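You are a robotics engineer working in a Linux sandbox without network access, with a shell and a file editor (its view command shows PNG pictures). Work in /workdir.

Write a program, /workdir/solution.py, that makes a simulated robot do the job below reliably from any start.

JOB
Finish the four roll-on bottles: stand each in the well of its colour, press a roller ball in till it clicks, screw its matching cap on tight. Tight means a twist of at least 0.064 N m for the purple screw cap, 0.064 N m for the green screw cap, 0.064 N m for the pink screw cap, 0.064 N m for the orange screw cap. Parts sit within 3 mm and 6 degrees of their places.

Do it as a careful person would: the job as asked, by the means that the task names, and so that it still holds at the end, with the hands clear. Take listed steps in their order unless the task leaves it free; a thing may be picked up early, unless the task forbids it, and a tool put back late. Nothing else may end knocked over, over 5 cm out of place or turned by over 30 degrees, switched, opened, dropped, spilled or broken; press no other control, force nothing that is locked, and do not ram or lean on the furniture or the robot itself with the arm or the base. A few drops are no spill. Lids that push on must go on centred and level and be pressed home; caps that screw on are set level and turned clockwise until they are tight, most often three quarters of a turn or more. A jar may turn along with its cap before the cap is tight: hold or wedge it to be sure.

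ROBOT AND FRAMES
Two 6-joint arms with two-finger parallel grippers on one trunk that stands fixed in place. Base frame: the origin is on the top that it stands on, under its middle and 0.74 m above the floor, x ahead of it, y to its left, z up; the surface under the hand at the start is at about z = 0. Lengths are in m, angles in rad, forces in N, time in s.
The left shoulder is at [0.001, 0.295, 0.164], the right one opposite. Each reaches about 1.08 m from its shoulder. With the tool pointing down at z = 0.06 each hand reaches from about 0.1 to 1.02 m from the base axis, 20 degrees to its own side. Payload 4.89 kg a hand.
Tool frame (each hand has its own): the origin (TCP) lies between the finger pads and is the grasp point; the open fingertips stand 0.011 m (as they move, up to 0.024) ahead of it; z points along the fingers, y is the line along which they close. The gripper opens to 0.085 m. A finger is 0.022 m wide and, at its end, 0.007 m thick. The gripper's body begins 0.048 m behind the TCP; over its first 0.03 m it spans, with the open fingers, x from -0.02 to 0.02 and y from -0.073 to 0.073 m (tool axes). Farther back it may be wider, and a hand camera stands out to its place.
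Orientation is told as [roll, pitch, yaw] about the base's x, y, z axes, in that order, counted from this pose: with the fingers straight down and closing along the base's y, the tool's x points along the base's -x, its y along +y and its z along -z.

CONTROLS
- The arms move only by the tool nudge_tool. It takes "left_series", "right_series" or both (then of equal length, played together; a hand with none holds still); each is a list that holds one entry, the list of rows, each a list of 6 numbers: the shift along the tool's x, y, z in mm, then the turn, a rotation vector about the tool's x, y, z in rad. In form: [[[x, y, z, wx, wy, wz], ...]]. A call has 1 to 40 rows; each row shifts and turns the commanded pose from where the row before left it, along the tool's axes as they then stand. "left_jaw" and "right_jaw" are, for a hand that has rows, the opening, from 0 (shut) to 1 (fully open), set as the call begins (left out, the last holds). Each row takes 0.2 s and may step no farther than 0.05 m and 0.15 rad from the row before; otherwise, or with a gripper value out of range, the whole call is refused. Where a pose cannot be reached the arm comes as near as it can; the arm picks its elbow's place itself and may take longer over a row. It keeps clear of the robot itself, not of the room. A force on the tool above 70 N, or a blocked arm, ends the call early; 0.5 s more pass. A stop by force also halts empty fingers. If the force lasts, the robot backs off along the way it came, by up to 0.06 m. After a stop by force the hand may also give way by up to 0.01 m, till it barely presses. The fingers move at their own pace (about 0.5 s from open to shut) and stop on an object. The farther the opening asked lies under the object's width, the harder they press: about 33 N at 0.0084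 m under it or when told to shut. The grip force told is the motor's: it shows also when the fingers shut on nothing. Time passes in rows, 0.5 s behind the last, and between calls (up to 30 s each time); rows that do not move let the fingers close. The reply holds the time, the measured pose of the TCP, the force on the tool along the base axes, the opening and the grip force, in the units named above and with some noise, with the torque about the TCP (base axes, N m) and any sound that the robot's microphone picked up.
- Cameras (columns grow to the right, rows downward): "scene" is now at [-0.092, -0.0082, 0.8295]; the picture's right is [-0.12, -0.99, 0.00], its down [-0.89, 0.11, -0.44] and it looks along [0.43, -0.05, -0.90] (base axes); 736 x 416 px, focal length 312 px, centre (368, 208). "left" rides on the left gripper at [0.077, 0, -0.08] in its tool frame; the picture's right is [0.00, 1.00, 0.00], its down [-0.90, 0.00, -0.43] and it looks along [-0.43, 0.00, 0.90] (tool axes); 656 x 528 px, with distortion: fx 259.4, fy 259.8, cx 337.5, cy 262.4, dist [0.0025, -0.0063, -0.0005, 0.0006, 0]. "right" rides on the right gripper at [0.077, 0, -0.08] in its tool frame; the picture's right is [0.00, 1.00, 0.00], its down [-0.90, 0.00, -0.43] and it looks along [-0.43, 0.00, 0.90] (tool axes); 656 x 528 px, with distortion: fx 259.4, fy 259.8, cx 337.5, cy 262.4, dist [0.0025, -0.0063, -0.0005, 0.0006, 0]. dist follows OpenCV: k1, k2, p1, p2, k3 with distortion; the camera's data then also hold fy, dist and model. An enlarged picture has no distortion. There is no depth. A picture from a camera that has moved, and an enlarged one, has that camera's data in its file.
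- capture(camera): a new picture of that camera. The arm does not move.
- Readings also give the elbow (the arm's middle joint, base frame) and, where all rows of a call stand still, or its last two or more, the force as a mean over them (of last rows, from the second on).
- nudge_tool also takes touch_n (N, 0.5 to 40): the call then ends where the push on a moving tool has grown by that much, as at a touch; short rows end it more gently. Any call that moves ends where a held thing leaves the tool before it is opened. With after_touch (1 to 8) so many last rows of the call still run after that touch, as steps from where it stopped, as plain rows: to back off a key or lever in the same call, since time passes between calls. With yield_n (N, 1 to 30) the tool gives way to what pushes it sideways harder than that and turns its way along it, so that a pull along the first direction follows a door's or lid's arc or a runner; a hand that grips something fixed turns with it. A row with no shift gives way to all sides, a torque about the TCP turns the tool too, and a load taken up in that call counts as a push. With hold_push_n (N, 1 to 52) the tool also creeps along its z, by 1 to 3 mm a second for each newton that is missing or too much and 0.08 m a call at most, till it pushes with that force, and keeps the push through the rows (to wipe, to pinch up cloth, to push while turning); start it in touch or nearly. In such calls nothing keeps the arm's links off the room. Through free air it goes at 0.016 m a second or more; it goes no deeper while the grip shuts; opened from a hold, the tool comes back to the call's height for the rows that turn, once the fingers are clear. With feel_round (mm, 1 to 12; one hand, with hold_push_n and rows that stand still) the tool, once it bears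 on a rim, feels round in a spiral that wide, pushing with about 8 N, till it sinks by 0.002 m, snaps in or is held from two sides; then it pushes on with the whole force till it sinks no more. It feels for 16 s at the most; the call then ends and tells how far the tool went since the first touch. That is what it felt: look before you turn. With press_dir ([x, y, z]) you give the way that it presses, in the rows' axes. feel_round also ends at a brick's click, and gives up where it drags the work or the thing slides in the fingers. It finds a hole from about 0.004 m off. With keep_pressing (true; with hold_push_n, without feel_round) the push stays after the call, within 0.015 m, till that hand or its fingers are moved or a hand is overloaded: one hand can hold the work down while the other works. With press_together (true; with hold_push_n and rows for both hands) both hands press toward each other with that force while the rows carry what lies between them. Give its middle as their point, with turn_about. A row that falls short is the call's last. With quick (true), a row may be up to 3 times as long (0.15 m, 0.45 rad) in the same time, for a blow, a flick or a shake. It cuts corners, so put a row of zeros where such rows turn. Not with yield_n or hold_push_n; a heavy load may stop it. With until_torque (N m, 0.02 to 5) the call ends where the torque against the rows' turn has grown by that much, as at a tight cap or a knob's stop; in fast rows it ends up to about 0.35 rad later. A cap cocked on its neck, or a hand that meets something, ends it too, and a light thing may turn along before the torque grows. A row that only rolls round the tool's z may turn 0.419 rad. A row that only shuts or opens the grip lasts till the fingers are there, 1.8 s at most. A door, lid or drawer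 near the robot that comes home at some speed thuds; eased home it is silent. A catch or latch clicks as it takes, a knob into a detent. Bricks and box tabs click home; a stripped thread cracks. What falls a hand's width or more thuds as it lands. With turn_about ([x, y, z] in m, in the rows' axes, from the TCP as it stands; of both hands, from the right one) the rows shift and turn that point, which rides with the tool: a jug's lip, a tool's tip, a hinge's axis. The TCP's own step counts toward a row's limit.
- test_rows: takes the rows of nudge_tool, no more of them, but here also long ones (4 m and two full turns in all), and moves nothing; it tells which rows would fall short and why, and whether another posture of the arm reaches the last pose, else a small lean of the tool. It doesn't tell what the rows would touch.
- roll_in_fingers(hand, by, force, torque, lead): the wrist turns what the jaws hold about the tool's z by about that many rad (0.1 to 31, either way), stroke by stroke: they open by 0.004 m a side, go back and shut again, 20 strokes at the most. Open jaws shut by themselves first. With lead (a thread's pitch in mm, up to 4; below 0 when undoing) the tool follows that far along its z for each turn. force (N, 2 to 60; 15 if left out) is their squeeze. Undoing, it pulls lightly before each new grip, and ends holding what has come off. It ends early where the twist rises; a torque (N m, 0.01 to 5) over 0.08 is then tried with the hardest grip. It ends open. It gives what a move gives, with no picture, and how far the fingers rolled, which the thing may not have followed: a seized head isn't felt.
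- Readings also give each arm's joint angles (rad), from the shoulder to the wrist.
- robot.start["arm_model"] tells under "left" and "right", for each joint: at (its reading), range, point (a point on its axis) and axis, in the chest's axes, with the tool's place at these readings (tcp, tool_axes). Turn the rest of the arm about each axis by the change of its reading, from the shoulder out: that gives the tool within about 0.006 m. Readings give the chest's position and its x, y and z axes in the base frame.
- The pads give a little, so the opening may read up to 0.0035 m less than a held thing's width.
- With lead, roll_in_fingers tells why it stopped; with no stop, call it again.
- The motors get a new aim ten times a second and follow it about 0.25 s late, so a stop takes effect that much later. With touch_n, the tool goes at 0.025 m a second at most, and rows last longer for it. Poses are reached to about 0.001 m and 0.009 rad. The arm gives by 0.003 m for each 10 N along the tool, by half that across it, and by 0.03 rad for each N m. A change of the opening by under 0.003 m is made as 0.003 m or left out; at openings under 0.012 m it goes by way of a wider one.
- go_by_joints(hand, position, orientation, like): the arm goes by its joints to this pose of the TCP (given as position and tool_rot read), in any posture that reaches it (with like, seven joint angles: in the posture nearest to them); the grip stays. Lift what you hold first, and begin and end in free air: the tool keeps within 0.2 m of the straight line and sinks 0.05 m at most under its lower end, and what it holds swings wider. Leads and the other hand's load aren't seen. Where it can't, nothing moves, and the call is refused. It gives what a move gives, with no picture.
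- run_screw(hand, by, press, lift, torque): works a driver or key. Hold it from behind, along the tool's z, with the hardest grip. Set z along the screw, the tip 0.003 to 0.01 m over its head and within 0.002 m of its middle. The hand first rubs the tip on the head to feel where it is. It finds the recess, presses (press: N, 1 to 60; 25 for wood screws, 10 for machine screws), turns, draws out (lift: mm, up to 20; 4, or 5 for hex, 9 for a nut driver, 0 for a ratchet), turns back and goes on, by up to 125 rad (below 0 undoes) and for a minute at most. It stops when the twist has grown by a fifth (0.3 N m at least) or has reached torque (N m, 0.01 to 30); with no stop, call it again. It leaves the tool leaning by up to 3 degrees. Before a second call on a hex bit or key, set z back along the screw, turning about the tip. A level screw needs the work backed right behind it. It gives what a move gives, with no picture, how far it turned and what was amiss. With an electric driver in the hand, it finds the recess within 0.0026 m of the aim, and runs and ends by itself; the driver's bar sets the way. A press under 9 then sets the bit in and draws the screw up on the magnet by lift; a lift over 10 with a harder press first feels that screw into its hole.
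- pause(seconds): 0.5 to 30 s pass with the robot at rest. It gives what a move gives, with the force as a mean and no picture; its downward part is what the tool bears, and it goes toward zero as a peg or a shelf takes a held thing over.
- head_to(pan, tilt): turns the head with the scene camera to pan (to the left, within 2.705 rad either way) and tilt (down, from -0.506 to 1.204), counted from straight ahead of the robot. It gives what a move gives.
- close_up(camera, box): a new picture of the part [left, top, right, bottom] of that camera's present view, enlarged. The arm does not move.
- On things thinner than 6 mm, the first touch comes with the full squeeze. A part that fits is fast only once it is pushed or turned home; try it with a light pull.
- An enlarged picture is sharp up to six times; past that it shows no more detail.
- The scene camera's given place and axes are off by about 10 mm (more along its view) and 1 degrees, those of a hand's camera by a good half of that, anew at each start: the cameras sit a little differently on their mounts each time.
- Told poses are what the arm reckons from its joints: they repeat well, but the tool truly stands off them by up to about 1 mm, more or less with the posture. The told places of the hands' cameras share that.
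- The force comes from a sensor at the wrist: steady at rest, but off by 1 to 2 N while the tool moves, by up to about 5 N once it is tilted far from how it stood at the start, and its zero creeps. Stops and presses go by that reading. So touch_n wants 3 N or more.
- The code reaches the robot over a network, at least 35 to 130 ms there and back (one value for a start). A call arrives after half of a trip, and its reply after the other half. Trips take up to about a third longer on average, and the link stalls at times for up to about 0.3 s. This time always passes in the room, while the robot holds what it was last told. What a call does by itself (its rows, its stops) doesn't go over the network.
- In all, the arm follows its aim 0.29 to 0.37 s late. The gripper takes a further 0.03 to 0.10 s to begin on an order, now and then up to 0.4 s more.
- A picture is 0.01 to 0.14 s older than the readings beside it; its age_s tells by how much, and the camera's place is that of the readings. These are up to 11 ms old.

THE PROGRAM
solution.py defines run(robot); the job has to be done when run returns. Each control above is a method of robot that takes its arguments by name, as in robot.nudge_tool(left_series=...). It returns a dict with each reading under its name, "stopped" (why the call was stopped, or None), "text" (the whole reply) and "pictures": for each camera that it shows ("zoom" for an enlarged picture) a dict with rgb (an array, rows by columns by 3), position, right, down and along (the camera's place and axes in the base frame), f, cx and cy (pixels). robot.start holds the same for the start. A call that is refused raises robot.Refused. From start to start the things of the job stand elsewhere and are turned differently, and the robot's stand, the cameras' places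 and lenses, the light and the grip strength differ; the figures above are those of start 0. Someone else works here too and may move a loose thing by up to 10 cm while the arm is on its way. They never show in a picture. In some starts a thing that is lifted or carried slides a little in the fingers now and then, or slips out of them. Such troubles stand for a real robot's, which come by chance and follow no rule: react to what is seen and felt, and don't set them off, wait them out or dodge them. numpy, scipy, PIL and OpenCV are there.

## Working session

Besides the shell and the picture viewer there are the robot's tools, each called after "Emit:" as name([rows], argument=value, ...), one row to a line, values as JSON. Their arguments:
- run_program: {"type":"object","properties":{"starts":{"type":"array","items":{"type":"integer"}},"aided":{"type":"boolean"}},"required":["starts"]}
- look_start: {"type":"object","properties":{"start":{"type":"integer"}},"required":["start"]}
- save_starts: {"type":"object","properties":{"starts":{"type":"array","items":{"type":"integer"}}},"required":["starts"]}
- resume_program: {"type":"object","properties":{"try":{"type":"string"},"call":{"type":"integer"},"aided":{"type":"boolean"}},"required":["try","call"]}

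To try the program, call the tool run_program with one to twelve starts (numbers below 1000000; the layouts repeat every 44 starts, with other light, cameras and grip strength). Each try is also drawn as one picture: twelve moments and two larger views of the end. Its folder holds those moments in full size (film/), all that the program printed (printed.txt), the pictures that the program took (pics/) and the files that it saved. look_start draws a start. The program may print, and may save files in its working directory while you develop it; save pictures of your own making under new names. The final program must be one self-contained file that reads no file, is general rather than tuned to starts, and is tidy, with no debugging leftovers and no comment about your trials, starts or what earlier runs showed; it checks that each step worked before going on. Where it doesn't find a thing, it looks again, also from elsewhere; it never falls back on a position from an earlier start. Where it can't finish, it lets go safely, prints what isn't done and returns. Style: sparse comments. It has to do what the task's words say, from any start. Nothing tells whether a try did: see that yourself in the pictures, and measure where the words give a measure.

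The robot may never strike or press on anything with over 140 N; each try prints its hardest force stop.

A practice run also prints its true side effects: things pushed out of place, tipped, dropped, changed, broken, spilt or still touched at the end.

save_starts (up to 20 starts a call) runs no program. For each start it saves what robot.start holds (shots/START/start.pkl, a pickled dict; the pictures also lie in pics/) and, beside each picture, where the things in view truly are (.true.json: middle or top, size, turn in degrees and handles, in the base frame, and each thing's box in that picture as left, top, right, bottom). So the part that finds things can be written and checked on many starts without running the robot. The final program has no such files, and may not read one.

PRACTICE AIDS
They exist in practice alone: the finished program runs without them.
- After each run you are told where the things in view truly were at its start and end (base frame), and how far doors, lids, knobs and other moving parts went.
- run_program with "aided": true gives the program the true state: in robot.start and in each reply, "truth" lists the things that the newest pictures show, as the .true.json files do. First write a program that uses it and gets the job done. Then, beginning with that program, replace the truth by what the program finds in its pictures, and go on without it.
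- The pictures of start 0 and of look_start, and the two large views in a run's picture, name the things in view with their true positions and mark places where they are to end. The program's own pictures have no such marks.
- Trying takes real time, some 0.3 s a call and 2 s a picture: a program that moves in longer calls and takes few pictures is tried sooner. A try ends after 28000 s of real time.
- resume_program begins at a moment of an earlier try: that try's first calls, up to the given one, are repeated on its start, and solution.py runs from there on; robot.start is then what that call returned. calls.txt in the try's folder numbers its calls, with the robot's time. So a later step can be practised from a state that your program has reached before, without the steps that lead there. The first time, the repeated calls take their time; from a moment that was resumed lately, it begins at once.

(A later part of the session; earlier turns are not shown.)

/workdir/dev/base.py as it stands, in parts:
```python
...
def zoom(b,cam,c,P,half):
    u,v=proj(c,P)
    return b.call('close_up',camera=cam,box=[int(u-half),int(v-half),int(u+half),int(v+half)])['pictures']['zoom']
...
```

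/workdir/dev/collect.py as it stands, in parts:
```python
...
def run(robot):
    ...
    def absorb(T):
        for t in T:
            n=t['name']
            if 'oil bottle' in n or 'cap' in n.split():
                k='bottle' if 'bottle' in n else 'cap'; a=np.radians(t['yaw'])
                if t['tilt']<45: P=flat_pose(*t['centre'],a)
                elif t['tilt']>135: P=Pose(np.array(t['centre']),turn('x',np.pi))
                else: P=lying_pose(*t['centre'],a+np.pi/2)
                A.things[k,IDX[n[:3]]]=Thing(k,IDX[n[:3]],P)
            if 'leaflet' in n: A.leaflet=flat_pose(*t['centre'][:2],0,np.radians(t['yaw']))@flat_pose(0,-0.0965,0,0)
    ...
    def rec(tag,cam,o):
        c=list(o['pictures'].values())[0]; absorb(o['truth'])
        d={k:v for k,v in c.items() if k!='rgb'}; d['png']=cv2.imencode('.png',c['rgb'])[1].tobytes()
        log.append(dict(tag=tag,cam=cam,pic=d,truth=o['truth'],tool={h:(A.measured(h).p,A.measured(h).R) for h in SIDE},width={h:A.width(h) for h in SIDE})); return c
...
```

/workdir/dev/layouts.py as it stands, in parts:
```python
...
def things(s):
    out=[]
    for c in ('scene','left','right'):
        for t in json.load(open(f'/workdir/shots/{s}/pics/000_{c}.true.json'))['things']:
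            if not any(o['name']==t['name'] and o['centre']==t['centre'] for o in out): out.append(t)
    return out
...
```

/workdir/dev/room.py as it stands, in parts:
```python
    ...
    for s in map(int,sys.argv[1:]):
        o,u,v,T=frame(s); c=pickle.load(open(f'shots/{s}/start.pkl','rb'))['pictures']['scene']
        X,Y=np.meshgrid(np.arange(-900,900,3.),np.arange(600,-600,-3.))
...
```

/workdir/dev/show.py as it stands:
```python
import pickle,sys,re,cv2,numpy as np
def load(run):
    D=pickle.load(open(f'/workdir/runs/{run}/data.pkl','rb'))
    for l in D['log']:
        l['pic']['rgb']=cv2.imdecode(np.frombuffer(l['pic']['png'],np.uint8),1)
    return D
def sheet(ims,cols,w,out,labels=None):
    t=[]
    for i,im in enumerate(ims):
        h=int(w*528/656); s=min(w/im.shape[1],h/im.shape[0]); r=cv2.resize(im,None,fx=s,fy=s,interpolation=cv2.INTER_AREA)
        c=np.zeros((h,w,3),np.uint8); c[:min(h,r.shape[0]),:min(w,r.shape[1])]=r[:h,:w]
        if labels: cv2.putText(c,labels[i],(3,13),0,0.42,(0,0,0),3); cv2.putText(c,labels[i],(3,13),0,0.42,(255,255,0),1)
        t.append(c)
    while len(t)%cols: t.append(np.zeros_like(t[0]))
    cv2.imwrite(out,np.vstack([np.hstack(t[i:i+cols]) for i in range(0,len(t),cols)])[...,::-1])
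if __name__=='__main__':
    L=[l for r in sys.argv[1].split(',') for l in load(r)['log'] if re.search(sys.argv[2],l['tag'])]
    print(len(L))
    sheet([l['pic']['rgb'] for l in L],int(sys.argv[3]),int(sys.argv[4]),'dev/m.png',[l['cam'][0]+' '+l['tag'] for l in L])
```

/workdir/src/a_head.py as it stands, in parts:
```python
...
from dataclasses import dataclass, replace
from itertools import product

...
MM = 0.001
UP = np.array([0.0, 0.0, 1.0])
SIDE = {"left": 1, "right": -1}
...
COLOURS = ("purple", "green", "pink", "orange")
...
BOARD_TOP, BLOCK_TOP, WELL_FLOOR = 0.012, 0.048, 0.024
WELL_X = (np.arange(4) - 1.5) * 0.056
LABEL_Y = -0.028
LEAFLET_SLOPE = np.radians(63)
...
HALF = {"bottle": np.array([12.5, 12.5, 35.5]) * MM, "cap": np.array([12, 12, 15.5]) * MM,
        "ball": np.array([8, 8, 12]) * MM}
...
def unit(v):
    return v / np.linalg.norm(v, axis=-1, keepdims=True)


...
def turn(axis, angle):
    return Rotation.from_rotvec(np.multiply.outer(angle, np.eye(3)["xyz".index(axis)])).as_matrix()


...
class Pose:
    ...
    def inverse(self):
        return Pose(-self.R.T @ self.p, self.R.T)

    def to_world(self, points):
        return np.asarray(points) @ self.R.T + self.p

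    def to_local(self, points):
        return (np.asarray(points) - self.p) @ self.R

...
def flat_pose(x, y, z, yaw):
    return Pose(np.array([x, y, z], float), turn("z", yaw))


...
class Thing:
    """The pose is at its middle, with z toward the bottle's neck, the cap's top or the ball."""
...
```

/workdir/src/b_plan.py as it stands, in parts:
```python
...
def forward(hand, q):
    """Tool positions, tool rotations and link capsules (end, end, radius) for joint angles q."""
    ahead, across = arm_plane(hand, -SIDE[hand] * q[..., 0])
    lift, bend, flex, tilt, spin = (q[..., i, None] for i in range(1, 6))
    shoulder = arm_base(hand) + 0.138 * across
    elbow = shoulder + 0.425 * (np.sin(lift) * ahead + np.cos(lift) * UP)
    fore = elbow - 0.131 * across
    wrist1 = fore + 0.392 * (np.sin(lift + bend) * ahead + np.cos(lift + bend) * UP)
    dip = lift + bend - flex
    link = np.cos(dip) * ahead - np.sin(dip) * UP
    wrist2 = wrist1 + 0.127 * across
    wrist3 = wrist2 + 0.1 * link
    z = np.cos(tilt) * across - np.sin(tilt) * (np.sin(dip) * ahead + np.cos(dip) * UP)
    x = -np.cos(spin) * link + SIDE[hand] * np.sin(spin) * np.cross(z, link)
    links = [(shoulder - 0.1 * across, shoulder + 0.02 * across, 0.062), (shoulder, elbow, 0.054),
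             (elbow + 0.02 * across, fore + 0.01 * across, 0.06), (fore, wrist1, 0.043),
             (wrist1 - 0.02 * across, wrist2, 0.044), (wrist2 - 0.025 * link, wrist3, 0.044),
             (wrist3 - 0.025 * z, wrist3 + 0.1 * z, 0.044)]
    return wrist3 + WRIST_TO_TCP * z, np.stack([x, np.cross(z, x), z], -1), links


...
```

View /workdir/dev/m.png

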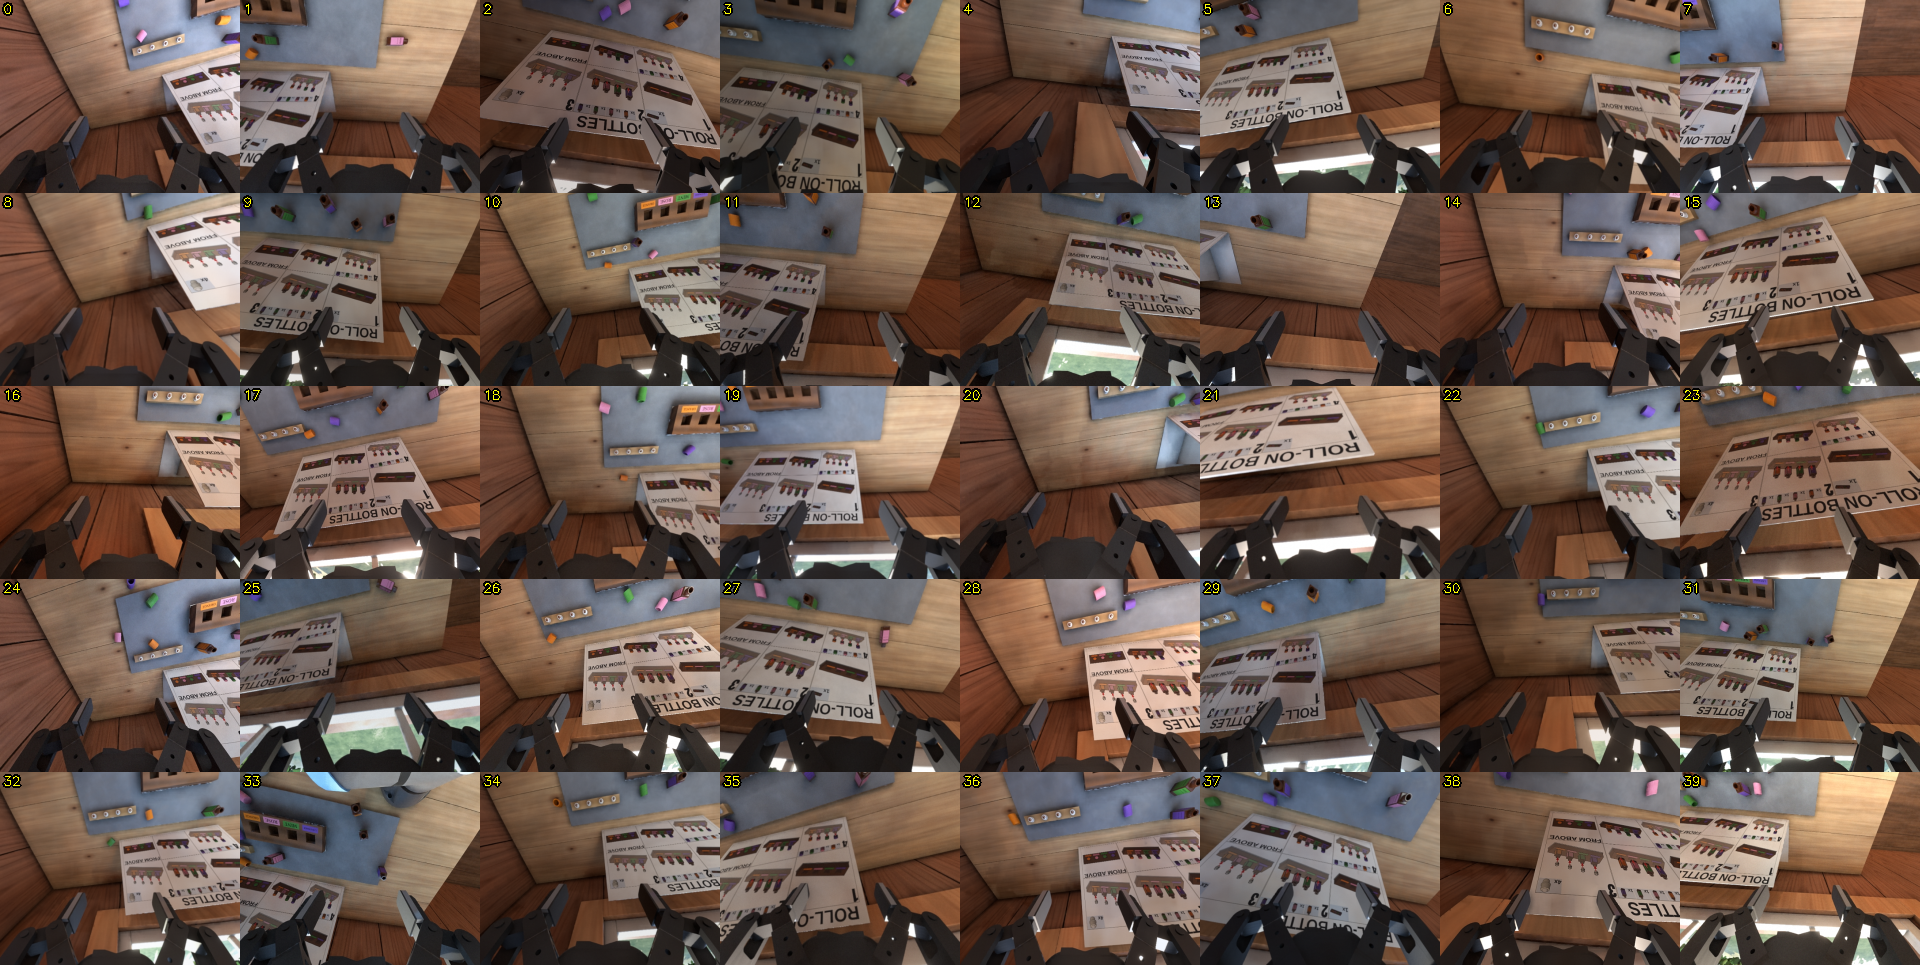

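```bash
cd /workdir; cat > dev/hs.py <<'EOF'
import sys,json; sys.path.insert(0,'dev')
from show import *
H={k:np.zeros((256,256)) for k in ('cap','bottle','zoom','wide')}
def hs(rgb):
    h=cv2.cvtColor(cv2.GaussianBlur(rgb,(0,0),1),cv2.COLOR_RGB2HSV_FULL); return h
for s in list(range(47))+[88,89]:
    d=pickle.load(open(f'shots/{s}/start.pkl','rb'))
    for c in ('left','right'):
        h=hs(d['pictures'][c]['rgb'])
        for t in json.load(open(f'shots/{s}/pics/000_{c}.true.json'))['things']:
            k='cap' if 'screw' in t['name'] else 'bottle' if 'oil' in t['name'] else None
            if k and 'box' in t:
                l,u,r,b=t['box']; m=(r-l)//4; n=(b-u)//4; p=h[max(u+n,0):b-n,max(l+m,0):r-m].reshape(-1,3); p=p[p[:,2]>25]; np.add.at(H[k],(p[:,1],p[:,0]),1)
for r in (45,46,71):
    for l in load(f'018_start{r}')['log']:
        if l['cam']!='scene' and 'zoom' in l['tag']:
            p=hs(l['pic']['rgb'])[::2,::2].reshape(-1,3); p=p[p[:,2]>25]; np.add.at(H['zoom' if 'cal' not in l['tag'] else 'wide'],(p[:,1],p[:,0]),1)
ims=[]
for k,v in H.items():
    g=np.log1p(v); g=(255*g/g.max()).astype(np.uint8); g=cv2.applyColorMap(np.roll(g,30,1),cv2.COLORMAP_JET); g=cv2.resize(g,None,fx=2.5,fy=1.5,interpolation=0)
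    for x in range(0,360,20):
        X=int((x*256/360+30)%256*2.5); cv2.line(g,(X,0),(X,512),(90,90,90),1); cv2.putText(g,str(x),(X,12),0,.35,(255,255,255))
    for y in range(1,10): cv2.line(g,(0,int(y*38.4)),(768,int(y*38.4)),(90,90,90),1); cv2.putText(g,str(y/10),(0,int(y*38.4)),0,.4,(255,255,255))
    cv2.putText(g,k,(300,40),0,1,(255,255,255)); ims.append(g)
cv2.imwrite('dev/m.png',np.vstack([np.hstack(ims[:2]),np.hstack(ims[2:])]))
EOF
python3 dev/hs.py
```

```text
(no output)
```

View /workdir/dev/m.png

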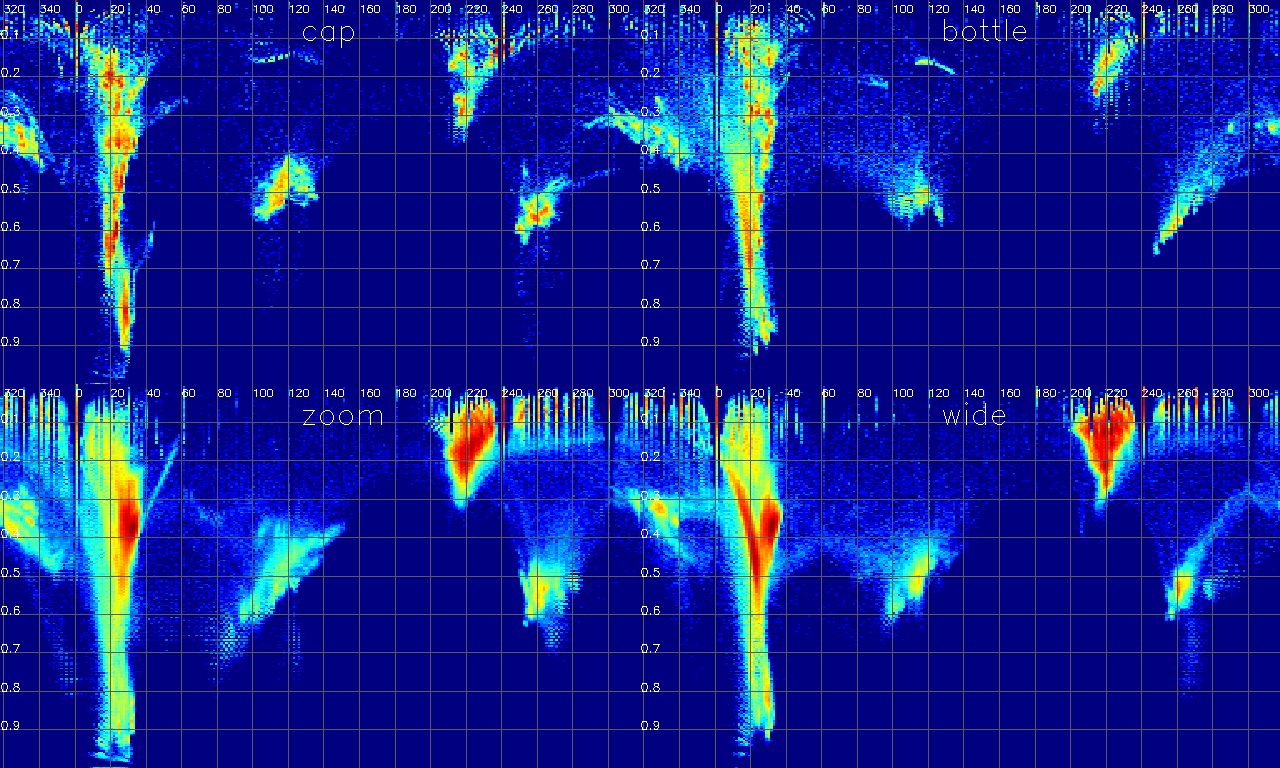

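```bash
cd /workdir; ls runs; for r in runs/008* runs/012*; do echo $r; ls $r/pics | grep png | tr '\n' ' '; echo; done; python3 - <<'EOF'
import sys,glob; sys.path.insert(0,'dev')
from show import *
fs=sorted(glob.glob('runs/008*/pics/*zoom.png'))+sorted(glob.glob('runs/012*/pics/*zoom.png'))[-4:]
print(len(fs))
sheet([cv2.imread(f)[...,::-1] for f in fs],5,328,'dev/m.png',[f[5:8]+f[-13:-9] for f in fs])
EOF
```

```text
002_start1
005_start0
007_start0
008_start0
009_start0
010_start0
011_start0
012_start0
013_start0
014_start0
015_start0
016_start0
017_start1
017_start10
017_start11
017_start12
017_start2
017_start3
017_start4
017_start5
017_start6
017_start7
017_start8
017_start9
018_start45
018_start46
018_start50
018_start71
runs/008_start0
000_left.png 000_right.png 000_scene.png 027_zoom.png 030_zoom.png 034_left.png 035_zoom.png 042_left.png 043_zoom.png 047_zoom.png 050_zoom.png 054_zoom.png 055_left.png 056_zoom.png 059_left.png 060_zoom.png 076_left.png 077_zoom.png 081_left.png 082_zoom.png 083_zoom.png 
runs/012_start0
085_zoom.png 088_right.png 089_zoom.png 095_zoom.png 101_right.png 102_zoom.png 106_zoom.png 108_zoom.png 111_zoom.png 114_zoom.png 116_right.png 117_zoom.png 123_zoom.png 128_zoom.png 129_left.png 130_zoom.png 133_zoom.png 134_left.png 135_zoom.png 152_left.png 153_zoom.png 
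16
```

View /workdir/dev/m.png

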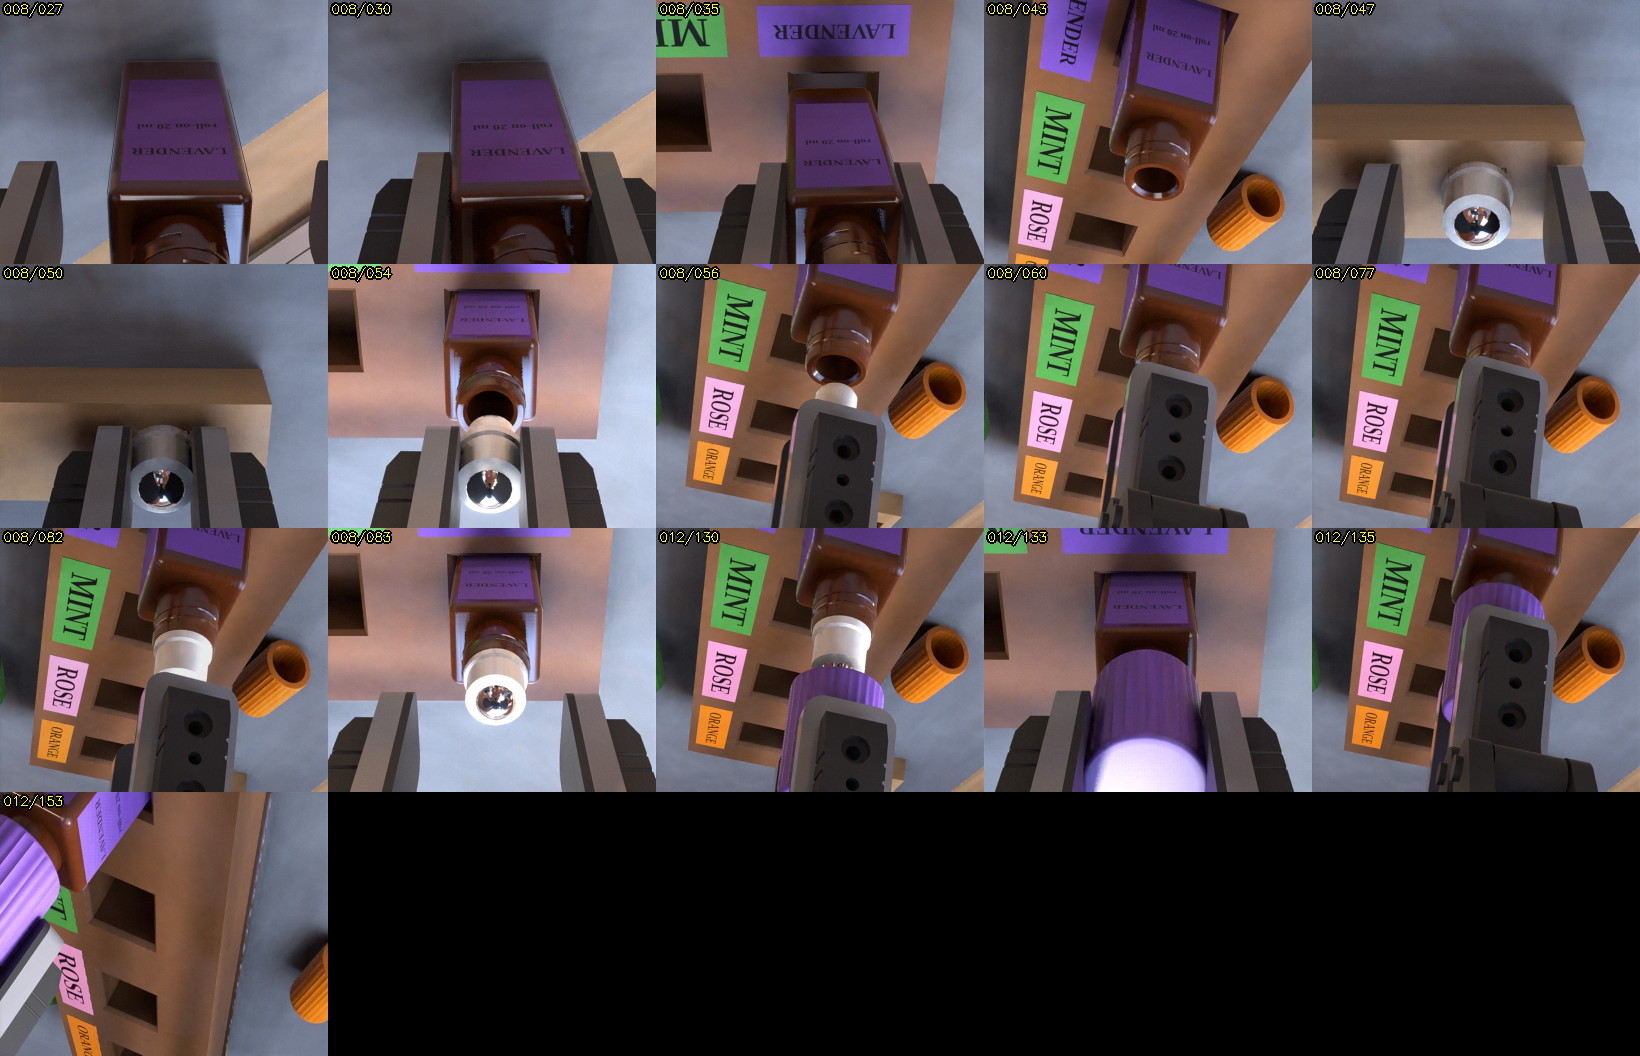

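```bash
cd /workdir; cat > src/c_vision.py <<'EOF'

# ---------------------------------------------------------------- pictures

HUES = {"purple": (243, 292, 0.33), "green": (68, 158, 0.24), "pink": (298, 357, 0.19), "orange": (17, 48, 0.68)}


def ramp(x, middle, width):
    return np.clip(0.5 + (x - middle) / width, 0, 1)


@dataclass
class Picture:
    rgb: np.ndarray
    pose: Pose
    f: float
    centre: np.ndarray

    def pixels(self, local):
        return self.centre + self.f * local[..., :2] / np.maximum(local[..., 2:], 0.01)

    def project(self, points):
        return self.pixels(self.pose.to_local(points))

    def on_level(self, pixel, z):
        ray = self.pose.R @ np.r_[(pixel - self.centre) / self.f, 1]
        return self.pose.p + ray * (z - self.pose.p[2]) / min(ray[2], -0.01)

    def scale_at(self, point):
        return self.f / max(self.pose.to_local(point)[2], 0.01)

    def shows(self, pixels, border=1):
        return ((pixels > border) & (pixels < np.array(self.rgb.shape[1::-1]) - 1 - border)).all(-1)

    @cached_property
    def smooth(self):
        return cv2.GaussianBlur(self.rgb.astype(np.float32) + 2, (0, 0), 1.0)

    @cached_property
    def tints(self):
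        """For each shade, how much each pixel looks like it, from 0 to 1."""
        hue, saturation, value = cv2.split(cv2.cvtColor(self.smooth, cv2.COLOR_RGB2HSV))
        coarse = cv2.resize(self.rgb.max(-1), None, fx=0.1, fy=0.1, interpolation=cv2.INTER_AREA)
        light = value / (cv2.resize(cv2.medianBlur(coarse, 31), value.shape[::-1]) + 2.0)

        def within(low, high):
            return ramp((high - low) / 2 - np.abs((hue - (low + high) / 2 + 180) % 360 - 180), 0, 8)

        tints = {name: within(low, high) * ramp(saturation, least, 0.16) for name, (low, high, least) in HUES.items()}
        for name, least in zip(COLOURS, (0.2, 0.15, 0.45, 0.45)):
            tints[name] *= ramp(light, least, 0.25)
        tints["glass"] = within(335, 394) * ramp(saturation, 0.2, 0.2) * ramp(-light, -0.7, 0.3) * (1 - tints["pink"])
        return tints

    def blobs(self, shade, z):
        """Middle pixel, place on the level z and area there of each patch of a shade."""
        mask = cv2.morphologyEx((self.tints[shade] > 0.5).astype(np.uint8), cv2.MORPH_CLOSE, np.ones((3, 3)))
        found = []
        for contour in cv2.findContours(mask, cv2.RETR_EXTERNAL, cv2.CHAIN_APPROX_SIMPLE)[0]:
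            moments = cv2.moments(cv2.convexHull(contour))
            if moments["m00"] > 6:
                pixel = np.array([moments["m10"], moments["m01"]]) / moments["m00"]
                place = self.on_level(pixel, z)
                found.append((pixel, place, moments["m00"] / self.scale_at(place) ** 2))
        return found


def sample(image, pixels):
    grid = pixels.reshape(len(pixels), -1, 2).astype(np.float32)
    values = cv2.remap(image, grid, None, cv2.INTER_LINEAR, borderMode=cv2.BORDER_REPLICATE)
    return values.reshape(pixels.shape[:-1] + image.shape[2:])


def cuboid(x, y, z):
    return np.array(list(product(x, y, z)), float) * MM


def rings(radius, *levels):
    return np.concatenate([turn("z", np.arange(32) * np.pi / 16) @ [radius, 0, z] for z in levels]) * MM


BOTTLE_GLASS = [cuboid((-12.3, 12.3), (-12.3, 12.3), (-35.3, 20.3)), rings(8.8, 20, 35.5)]
BOTTLE_LABEL = cuboid([12.6], (-10.5, 10.5), (-23, 15))
BLOCK_LABELS = [cuboid((-23.1, 23.1), (-8.1, 8.1), [0]) + [x, LABEL_Y, BLOCK_TOP] for x in WELL_X]


def patches(thing, eye):
    """The convex parts of a thing that can be seen from eye: (shade, points in the thing's frame)."""
    colour, eye = COLOURS[thing.index], thing.pose.to_local(eye)
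    if thing.kind == "cap":
        return [(colour, rings(12, -15.5, 15.5))]
    faces = [R for R in turn("z", np.arange(4) * np.pi / 2) if unit(eye - 0.0125 * R[:, 0]) @ R[:, 0] > 0.1]
    return [("glass", part) for part in BOTTLE_GLASS] + [(colour, BOTTLE_LABEL @ R.T) for R in faces]


def outline(pixels, points, count=56):
    """Evenly spread points on a patch's outline, with their outward normals in the picture."""
    hull = cv2.convexHull(pixels.astype(np.float32), returnPoints=False)[:, 0]
    ahead = np.roll(hull, -1)
    sides = pixels[ahead] - pixels[hull]
    lengths = np.linalg.norm(sides, axis=1)
    stops = (np.arange(count) + 0.5) / count * lengths.sum()
    k = np.searchsorted(np.cumsum(lengths), stops)
    share = 1 - (np.cumsum(lengths)[k] - stops) / lengths[k]
    return points[hull[k]] + share[:, None] * (points[ahead[k]] - points[hull[k]]), unit(sides[k, ::-1] * [1, -1])


def find_edges(picture, local, shade, points, reach):
    """Looks across a patch's outline for the place where its shade ends."""
    scale = picture.f / local.to_world(points)[:, 2].mean()
    points, normals = outline(picture.pixels(local.to_world(points)), points)
    pixels = picture.pixels(local.to_world(points))
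    gap = int(np.clip(0.0012 * scale, 3, 10))
    half = int(2 * max(reach * scale, 2)) + gap
    steps = np.arange(-half, half + 1) / 2
    lines = pixels[:, None] + steps[:, None] * normals[:, None]
    tint, colour = sample(picture.tints[shade], lines), sample(picture.smooth, lines)
    drop = np.maximum(tint[:, :-2 * gap] - tint[:, 2 * gap:], 0)
    change = np.linalg.norm(colour[:, 2:] - colour[:, :-2], axis=-1)[:, gap - 1:1 - gap]
    response = drop * change
    peak = response.argmax(1)
    near = response ** 4 * (np.abs(np.arange(response.shape[1]) - peak[:, None]) <= 3) + 1e-12
    targets = pixels + (near @ steps[gap:-gap] / near.sum(1))[:, None] * normals
    good = (drop[np.arange(len(peak)), peak] > 0.25) & picture.shows(targets, gap)
    return points[good], targets[good], normals[good], scale


def fit_edges(pictures, parts, place, start, reaches, stiffness):
    """Adjusts the numbers x till the parts' outlines meet the edges in the pictures.

    place(x) gives the parts' frame as each camera sees it. Also returns the share of the outlines that fit."""
    x = np.array(start, float)
    for reach in reaches:
        found = [(k, *find_edges(picture, local, shade, points, reach))
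                 for k, (picture, local) in enumerate(zip(pictures, place(x))) for shade, points in parts]

        def misses(y):
            frames = place(y)
            return np.concatenate([((pictures[k].pixels(frames[k].to_world(points)) - targets) * normals).sum(1) / scale
                                   for k, points, targets, normals, scale in found]) / MM

        x = least_squares(lambda y: np.r_[misses(y), (y - start) * stiffness], x, loss="cauchy",
                          f_scale=0.15 * reach / MM, x_scale=1 / np.array(stiffness), max_nfev=15).x
    return x, (np.abs(misses(x)) < 0.6).sum() / (56 * len(found))


# ---------------------------------------------------------------- the block and the leaflet

def find_labels(picture):
    """The pixels of the block's labels, by their colour's index: at least three in a row at the wells' pitch."""
    blobs = [[(pixel, place) for pixel, place, area in picture.blobs(colour, BLOCK_TOP) if 2e-4 < area < 11e-4]
             for colour in COLOURS]
    best = {}
    for first, last in ((0, 3), (0, 2), (1, 3)):
        for (_, a), (_, b) in product(blobs[first], blobs[last]):
            pitch = (b - a) / (last - first)
            if abs(np.linalg.norm(pitch) / 0.056 - 1) < 0.09 and pitch[1] < 0:
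                row = {k: pixel for k in range(4) for pixel, place in blobs[k]
                       if np.linalg.norm(place - a - (k - first) * pitch) < 0.005}
                best = max(best, row, key=len)
    return best if len(best) >= 3 else {}


def block_from_labels(picture, labels):
    places = np.array([picture.on_level(pixel, BLOCK_TOP) for pixel in labels.values()])
    (dx, dy), (x, y) = np.polyfit(WELL_X[list(labels)], places[:, :2], 1)
    return flat_pose(x, y, 0, np.arctan2(dy, dx)) @ flat_pose(0, -LABEL_Y, 0, 0)


def small_motion(x):
    return Pose(x[:3], Rotation.from_rotvec(x[3:]).as_matrix())


def calibrate(pictures, site):
    """The block's pose, the camera's offset from its told pose, and how well both fit the pictures."""
    labels = [find_labels(picture) for picture in pictures]
    stiffness = np.array([10, 10, 10, 1, 30, 30, 30, 15, 15, 15.0])

    def place(x):
        return [(picture.pose @ small_motion(x[4:])).inverse() @ flat_pose(*x[:4]) for picture in pictures]

    def misses(x):
        return np.concatenate([picture.pixels(frame.to_world(BLOCK_LABELS[k].mean(0))) - pixel
                               for picture, frame, row in zip(pictures, place(x), labels) for k, pixel in row.items()]
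                              + [(x - start) * stiffness])

    start = np.r_[site.p, site.yaw, np.zeros(6)]
    x = least_squares(misses, start, loss="soft_l1", x_scale=1 / stiffness).x
    x, share = fit_edges(pictures, list(zip(COLOURS, BLOCK_LABELS)), place, x, (0.003, 0.0015, 0.001), stiffness)
    return flat_pose(*x[:4]), small_motion(x[4:]), share


def find_leaflet(picture, site):
    """The middle of the pale sheet's lower edge, and how clearly its edges stand out from the table."""
    wood = (picture.smooth[..., 0] - picture.smooth[..., 2]) / picture.smooth.sum(-1)
    slope = np.array([0, np.cos(LEAFLET_SLOPE), np.sin(LEAFLET_SLOPE)])
    lower = [([x, 0, 0.002], [0, 0.002, 0]) for x in np.linspace(-0.2, 0.2, 41)]
    sides = [([0.21 * side, 0, 0.002] + up * slope, [-0.002 * side, 0, 0])
             for side in (-1, 1) for up in np.linspace(0.003, 0.06, 12)]
    points, inward = np.array(lower + sides).transpose(1, 0, 2)

    def best_of(*ranges):
        grid = np.array(list(product(*ranges)))
        shift, R = np.c_[grid[:, :2], np.zeros(len(grid))][:, None], turn("z", grid[:, 2]).transpose(0, 2, 1)
        outside, inside = (picture.project(site.to_world((points + sign * inward) @ R + shift)) for sign in (-1, 1))
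        contrast = np.clip(sample(wood, outside) - sample(wood, inside), -0.08, 0.08) * picture.shows(outside)
        return grid[contrast.mean(1).argmax()], contrast.mean(1).max() / 0.08

    (_, y, yaw), _ = best_of([0], np.arange(0.16, 0.225, 0.002), np.arange(-0.1, 0.1, 0.008))
    around = np.linspace(-1, 1, 9)
    (x, rise, yaw), _ = best_of(np.arange(-0.16, 0.16, 0.002), y + np.arange(-0.014, 0.015, 0.002), [yaw])
    (x, y, yaw), contrast = best_of(x + 0.003 * around, rise + 0.003 * around, yaw + 0.01 * around)
    return site @ flat_pose(x, y, 0, yaw), contrast


# ---------------------------------------------------------------- bottles and caps

def support_height(site, point):
    x, y, _ = site.to_local(point)
    if abs(x) < 0.12 and abs(y) < 0.04:
        return site.p[2] + BLOCK_TOP
    return site.p[2] + (BOARD_TOP if abs(x) < 0.35 and -0.115 < y < 0.155 else 0.0)


def paint(picture, thing, shrink, origin, shape):
    """Weights that reward a thing's shades inside its outline and count them against it just outside."""
    colour = COLOURS[thing.index]
    canvas = np.zeros(shape, np.uint8)
    for shade, points in patches(thing, picture.pose.p):
        pixels = (picture.project(thing.pose.to_world(points)) + 0.5) * shrink - 0.5 - origin
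        cv2.fillConvexPoly(canvas, cv2.convexHull((8 * pixels).round().astype(np.int32)), 1 + (shade == colour), shift=3)
    rim = (cv2.dilate(canvas, np.ones((7, 7))) > 0) & (canvas == 0)
    glass = (canvas == 1).astype(np.float32)
    weights = {colour: np.float32((canvas == 2) - 0.5 * glass - 0.5 * rim),
               "glass": np.float32(0.7 * glass - 0.7 * rim * (thing.kind == "bottle"))}
    return weights, (canvas == 2).sum() + 0.7 * glass.sum()


def recognise(picture, site, index, pixel, kinds):
    """The bottle or cap that best explains the patch of colour at a pixel, and its score up to 1."""
    shrink = min(1.0, 1000 / picture.scale_at(picture.on_level(pixel, 0.03)))
    maps = {shade: np.pad(cv2.resize(picture.tints[shade], None, fx=shrink, fy=shrink, interpolation=cv2.INTER_AREA),
                          120, constant_values=0.2) for shade in (COLOURS[index], "glass")}
    origin = (pixel * shrink).astype(int) - 70

    def match(thing, slack):
        weights, total = paint(picture, thing, shrink, origin, (141, 141))
        x, y = origin + 120 - slack
        response = sum(cv2.matchTemplate(maps[shade][y:y + 141 + 2 * slack, x:x + 141 + 2 * slack], weight, cv2.TM_CCORR)
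                       for shade, weight in weights.items())
        _, gain, _, spot = cv2.minMaxLoc(response)
        return gain - 0.45 * total, gain / total, (np.array(spot) - slack) / shrink

    def resting(kind, lying, yaw, at):
        height = HALF[kind][0 if lying else 2]
        level = support_height(site, picture.on_level(at, BOARD_TOP + height))
        return Thing(kind, index, (lying_pose if lying else flat_pose)(*picture.on_level(at, level + height), yaw))

    results = []
    for kind, lying in product(kinds, (False, True)):
        span = {"bottle": (90, 360), "cap": (1, 180)}[kind][lying]
        trials = [(match(resting(kind, lying, yaw, pixel), 18), yaw) for yaw in np.radians(np.arange(0, span, 10))]
        (_, _, shift), yaw = max(trials, key=lambda trial: trial[0][0])
        thing, share = refine(picture, resting(kind, lying, yaw, pixel + shift))
        options = [thing, reversed_thing(thing)] if lying and kind == "bottle" else [thing]
        results += [(*match(option, 0)[:2], share, option) for option in options]
    _, score, share, thing = max(results, key=lambda result: result[0] + 300 * result[2])
    return thing, (score + share) / 2


def reversed_thing(thing):
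    """The same thing end for end, with a bottle's label staying in its place."""
    shift = 2 * BOTTLE_LABEL[:, 2].mean() if thing.kind == "bottle" else 0.0
    return replace(thing, pose=thing.pose @ Pose(shift * UP, turn("x", np.pi)))


def refine(picture, thing):
    def pose(x):
        return Pose(thing.pose.p + [x[0], x[1], 0], turn("z", x[2]) @ thing.pose.R)

    parts = [part for part in patches(thing, picture.pose.p) if part[0] != "glass"]
    if not parts:
        return thing, 0.0
    x, share = fit_edges([picture], parts, lambda x: [picture.pose.inverse() @ pose(x)], np.zeros(3),
                         (0.004, 0.002, 0.001), [50, 50, 1])
    return replace(thing, pose=pose(x)), share


def cap_opening(picture, cap):
    """The sign of the cap's end that the camera sees, how squarely it sees it, and how dark its middle is."""
    eye = cap.pose.to_local(picture.pose.p)
    end = np.sign(eye[2])
    value = picture.smooth.max(-1)
    middle, rim = (np.median(sample(value, picture.project(cap.pose.to_world(points))))
                   for points in (np.r_[rings(3, 15.5 * end), rings(6, 15.5 * end)], rings(10.3, 15.5 * end)))
    return end, unit(eye - end * HALF["cap"][2] * UP)[2] * end, middle / rim
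EOF
sed -i 's/^from itertools import product/from functools import cached_property\nfrom itertools import product/' src/a_head.py
cat > dev/v1.py <<'EOF'
import sys,time; sys.path.insert(0,'dev')
from show import *
exec(''.join(open(f'src/{n}.py').read() for n in ('a_head','b_plan','c_vision')))
np.set_printoptions(suppress=True,precision=2,linewidth=200)
IDX={'lav':0,'pur':0,'min':1,'gre':1,'ros':2,'pin':2,'ora':3}
def pic(c,m=None):
    R=Rotation.from_matrix(np.c_[c['right'],c['down'],c['along']]).as_matrix(); P=Pose(np.array(c['position']),R)
    return Picture(c['rgb'],P@m if m else P,c['f'],np.array([c['cx'],c['cy']])-.5)
def truthof(T,kind,i):
    for t in T:
        if {'bottle':'oil bottle','cap':'screw cap'}[kind] in t['name'] and IDX[t['name'][:3]]==i: return t
def draw(p,t,im=None):
    im=p.rgb.copy() if im is None else im
    for sh,pts in patches(t,p.pose.p):
        cv2.polylines(im,[cv2.convexHull(p.project(t.pose.to_world(pts)).round().astype(np.int32))],True,(255,255,0) if sh!='glass' else (0,255,255),2)
    a=p.project(t.pose.to_world([[0,0,0],[0,0,0.03]])).astype(int); cv2.arrowedLine(im,tuple(a[0]),tuple(a[1]),(255,0,0),3)
    return im
if __name__=='__main__':
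  ims=[];lab=[];maps=[]
  for r in (45,46,71):
    D=load(f'018_start{r}'); L=D['log']
    p=pic(L[0]['pic']); site=block_from_labels(p,find_labels(p)); print(r,'scene',len(find_labels(p)),(site.p-D['site'][0])/MM,np.degrees(site.yaw),[t for t in L[0]['truth'] if 'leaf' in t['name']][0]['centre'])
    for h in SIDE:
        P=[pic(l['pic']) for l in L if l['cam']==h and re.match('cal[123] zoom',l['tag'])]
        t=time.time(); blk,m,sh=calibrate(P,site); print(' ',h,[len(find_labels(p)) for p in P],blk.p/MM,np.degrees(blk.yaw).round(2),m.p/MM,np.degrees(Rotation.from_matrix(m.R).as_rotvec()),round(sh,2),round(time.time()-t,2))
        for l in L:
            if l['cam']==h and re.match('cal[01] wide',l['tag']):
                t=time.time(); lf,c=find_leaflet(pic(l['pic'],m),blk); T=[t for t in L[0]['truth'] if 'leaf' in t['name']][0]
                e=(flat_pose(*T['centre'][:2],0,np.radians(T['yaw']))@flat_pose(0,-0.0965,0,0)).inverse()@lf
                print('    leaflet',l['tag'],e.p/MM,np.degrees(e.yaw).round(1),round(c,2),round(time.time()-t,2))
            k=re.match(r'(look|hover) (cap|bottle) (\d) zoom',l['tag'])
            if l['cam']==h and k:
                i=int(k[3]); p=pic(l['pic'],m); T=truthof(l['truth'],k[2],i); t=time.time()
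                B=[b for b in p.blobs(COLOURS[i],0.03) if b[2]>6e-5]
                if not B or T is None: print('    none',l['tag']); continue
                b=min(B,key=lambda b:np.linalg.norm(b[0]-[328,264]))
                th,sc=recognise(p,blk,i,b[0],('bottle','cap'))
                print('   ',l['tag'],th.kind,th.attitude,T['tilt'],(th.pose.p-T['centre'])/MM,round(sc,2),np.array(cap_opening(p,th)) if th.kind=='cap' else '',round(time.time()-t,2))
                ims.append(draw(p,th)); lab.append(l['tag']); maps.append((255*np.dstack([p.tints['glass'],p.tints[COLOURS[i]],0*p.tints['glass']])).astype(np.uint8))
  sheet(ims,8,240,'dev/m.png',lab); sheet(maps,8,240,'dev/m2.png',lab)
EOF
python3 dev/v1.py
```

```text
45 scene 4 [28.01  5.14  0.  ] -93.44560047463602 [0.576, -0.065, 0.133]
  left [4, 4, 4] [290.61 -14.15   0.77] -94.43 [-1.34 -2.59 -4.95] [ 0.31 -0.39  0.26] 0.96 0.3
    leaflet cal0 wide [-5.08 -2.62  0.77] -1.1 0.52 0.06
    leaflet cal1 wide [1.22 0.91 0.77] -0.8 0.57 0.05Traceback (most recent call last):
  File "/workdir/dev/v1.py", line 37, in <module>
    th,sc=recognise(p,blk,i,b[0],('bottle','cap'))
          ~~~~~~~~~^^^^^^^^^^^^^^^^^^^^^^^^^^^^^^^
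  File "<string>", line 741, in recognise
  File "<string>", line 728, in match
  File "<string>", line 728, in <genexpr>
cv2.error: OpenCV(4.12.0) /io/opencv/modules/imgproc/src/templmatch.cpp:1168: error: (-215:Assertion failed) (depth == CV_8U || depth == CV_32F) && type == _templ.type() && _img.dims() <= 2 in function 'matchTemplate'
```

```bash
cd /workdir; sed -i 's/light = value \/ (cv2.resize(cv2.medianBlur(coarse, 31), value.shape\[::-1\]) + 2.0)/light = value \/ cv2.resize(cv2.medianBlur(coarse, 31) + np.float32(2), value.shape[::-1])/' src/c_vision.py; sed -i "s/(site.p-D\['site'\]\[0\])\/MM/site.p\/MM/" dev/v1.py; python3 dev/v1.py
```

```text
45 scene 4 [318.92  -9.49   0.  ] -93.44560047463602 [0.576, -0.065, 0.133]
  left [4, 4, 4] [290.61 -14.15   0.77] -94.43 [-1.34 -2.59 -4.95] [ 0.31 -0.39  0.26] 0.96 0.28
    leaflet cal0 wide [-5.08 -2.62  0.77] -1.1 0.52 0.06
    leaflet cal1 wide [1.22 0.91 0.77] -0.8 0.57 0.05
    look bottle 0 zoom bottle lying 90 [ 0.29 -0.08  0.27] 0.74  0.29
    look bottle 1 zoom bottle upright 0 [-1.51 -1.43  0.27] 0.7  0.28
    hover bottle 1 zoom bottle upright 0 [ 0.52 -0.5   0.27] 0.7  0.27
    look bottle 2 zoom bottle lying 90 [0.44 2.88 0.27] 0.67  0.28
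    hover bottle 2 zoom bottle lying 90 [0.73 2.05 0.27] 0.76  0.27
    look bottle 3 zoom bottle lying 90 [-0.57 -0.58  0.27] 0.83  0.28
    hover bottle 3 zoom bottle lying 90 [-2.46 -1.87  0.27] 0.79  0.33
  right [4, 4, 4] [289.93 -14.09   0.86] -94.04 [-1.58 -3.63  1.42] [-0.34 -0.19  0.08] 0.94 0.27
    leaflet cal0 wide [-0.18  0.08  0.86] -0.3 0.54 0.07
    leaflet cal1 wide [-0.94 -0.12  0.86] -0.4 0.55 0.06
    look cap 0 zoom cap lying 90 [-1.47  0.63  0.86] 0.95 [-1.    0.6   1.01] 0.3
    hover cap 0 zoom cap lying 90 [-1.21  0.57  0.86] 0.95 [ 1.   -0.05  1.25] 0.3
    look cap 1 zoom cap lying 90 [0.23 0.95 0.86] 0.84 [-1.    0.59  0.29] 0.3
    hover cap 1 zoom cap lying 90 [0.19 0.96 0.86] 0.9 [1.   0.41 1.01] 0.3
    look cap 2 zoom cap lying 90 [-0.99  0.06  0.86] 0.89 [-1.    0.6   0.42] 0.3
    hover cap 2 zoom cap lying 90 [-7.83  4.64  0.86] 0.28 [1.   0.05 1.85] 0.31
    look cap 3 zoom cap lying 90 [-0.83  0.31  0.86] 0.88 [-1.    0.6   0.52] 0.31
    hover cap 3 zoom cap lying 90 [-0.59  0.43  0.86] 0.77 [ 1.   -0.05  1.26] 0.27
46 scene 4 [206.37  64.31   0.  ] -102.74301429797246 [0.463, -0.042, 0.133]
  left [4, 4, 4] [197.24  69.57   0.11] -102.34 [-0.52 -6.32 -4.14] [-1.26 -0.7  -0.  ] 0.94 0.24
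    leaflet cal0 wide [-7.57  1.26  0.11] -0.3 0.42 0.05
    leaflet cal1 wide [0.47 2.18 0.11] 0.2 0.47 0.05
    look bottle 0 zoom bottle upright 0 [-0.16  1.78 -0.39] 0.75  0.27
    hover bottle 0 zoom bottle upright 0 [ 0.78  0.65 -0.39] 0.74  0.28
    look bottle 1 zoom cap upright 0 [  6.47   1.   -20.39] 0.6 [1.   0.75 1.05] 0.28
    hover bottle 1 zoom bottle upright 0 [ 0.19 -1.   -0.39] 0.61  0.28
    look bottle 2 zoom bottle lying 90 [ 0.09 -0.19 -0.39] 0.81  0.29
    hover bottle 2 zoom bottle lying 90 [ 0.3  -0.5  -0.39] 0.77  0.27
    look bottle 3 zoom bottle upright 0 [ 1.71 -0.19 -0.39] 0.75  0.28
    hover bottle 3 zoom bottle upright 0 [ 0.46 -1.19 -0.39] 0.7  0.27
  right [4, 4, 4] [197.56  69.84  -0.1 ] -102.63 [ -1.01  -2.48 -12.32] [ 0.01 -0.53 -0.1 ] 0.97 0.22
    leaflet cal1 wide [ 2.57  2.06 -0.1 ] 0.0 0.44 0.04
    look cap 0 zoom cap lying 90 [-0.77  0.19 -0.1 ] 0.96 [-1.    0.59  0.98] 0.45
    hover cap 0 zoom cap lying 90 [-0.4  -0.34 -0.1 ] 0.87 [1.   0.24 0.8 ] 0.34
    look cap 2 zoom cap lying 90 [-0.35  0.23 -0.1 ] 0.97 [-1.    0.59  1.  ] 0.31
    hover cap 2 zoom cap lying 90 [-0.01 -0.45 -0.1 ] 0.97 [ 1.   -0.03  1.39] 0.29
71 scene 4 [256.05  50.79   0.  ] -97.9170219870941 [0.538, -0.002, 0.133]
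  left [4, 3, 4] [248.11  41.97   0.88] -99.6 [ 1.35 -3.02  1.4 ] [-0.13  0.18  1.94] 0.87 0.27
    leaflet cal0 wide [ 0.57 -8.72  0.88] -2.3 0.56 0.04
    leaflet cal1 wide [5.11 1.9  0.88] -2.3 0.5 0.06
    look bottle 1 zoom bottle upright 0 [-1.16  0.78  0.38] 0.73  0.3
    hover bottle 1 zoom bottle upright 0 [-0.4  -2.14  0.38] 0.69  0.27
    look bottle 2 zoom bottle lying 90 [-0.97 -1.26  0.38] 0.71  0.29
    hover bottle 2 zoom bottle lying 90 [-0.9  -1.48  0.38] 0.73  0.28
    look bottle 3 zoom bottle upright 0 [-1.26  1.03  0.38] 0.71  0.28
    hover bottle 3 zoom cap upright 0 [ -2.45   0.93 -19.62] 0.53 [1.   0.9  0.96] 0.28
  right [4, 3, 4] [248.14  42.01   0.94] -96.36 [ 5.51 -4.01  5.86] [ 0.01  1.14 -1.41] 0.93 0.25
    leaflet cal1 wide [-6.61  0.08  0.94] 0.6 0.47 0.05
    look bottle 0 zoom bottle upright 0 [-0.67 -1.24  0.44] 0.69  0.28
    hover bottle 0 zoom bottle upright 0 [-0.5   0.69  0.44] 0.71  0.28
    look cap 0 zoom cap lying 90 [-0.27  1.44  0.94] 0.9 [1.   0.25 0.6 ] 0.33
    hover cap 0 zoom cap lying 90 [-0.9   0.22  0.94] 0.94 [-1.    0.15  0.95] 0.3
    look cap 1 zoom cap lying 90 [ 0.03 -1.08  0.94] 0.84 [-1.    0.2   0.37] 0.3
    hover cap 1 zoom cap lying 90 [0.11 0.42 0.94] 0.96 [1.   0.12 1.02] 0.4
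    look cap 2 zoom cap lying 90 [ 0.2  -0.48  0.94] 0.96 [-1.   -0.06  1.12] 0.31
    hover cap 2 zoom cap lying 90 [-0.01  0.49  0.94] 0.9 [-1.    0.4   1.04] 0.29
    look cap 3 zoom cap lying 90 [-0.94 -0.2   0.94] 0.89 [ 1.   -0.06  1.07] 0.29
    hover cap 3 zoom cap lying 90 [-0.7   0.6   0.94] 0.94 [ 1.   -0.05  1.34] 0.29
```

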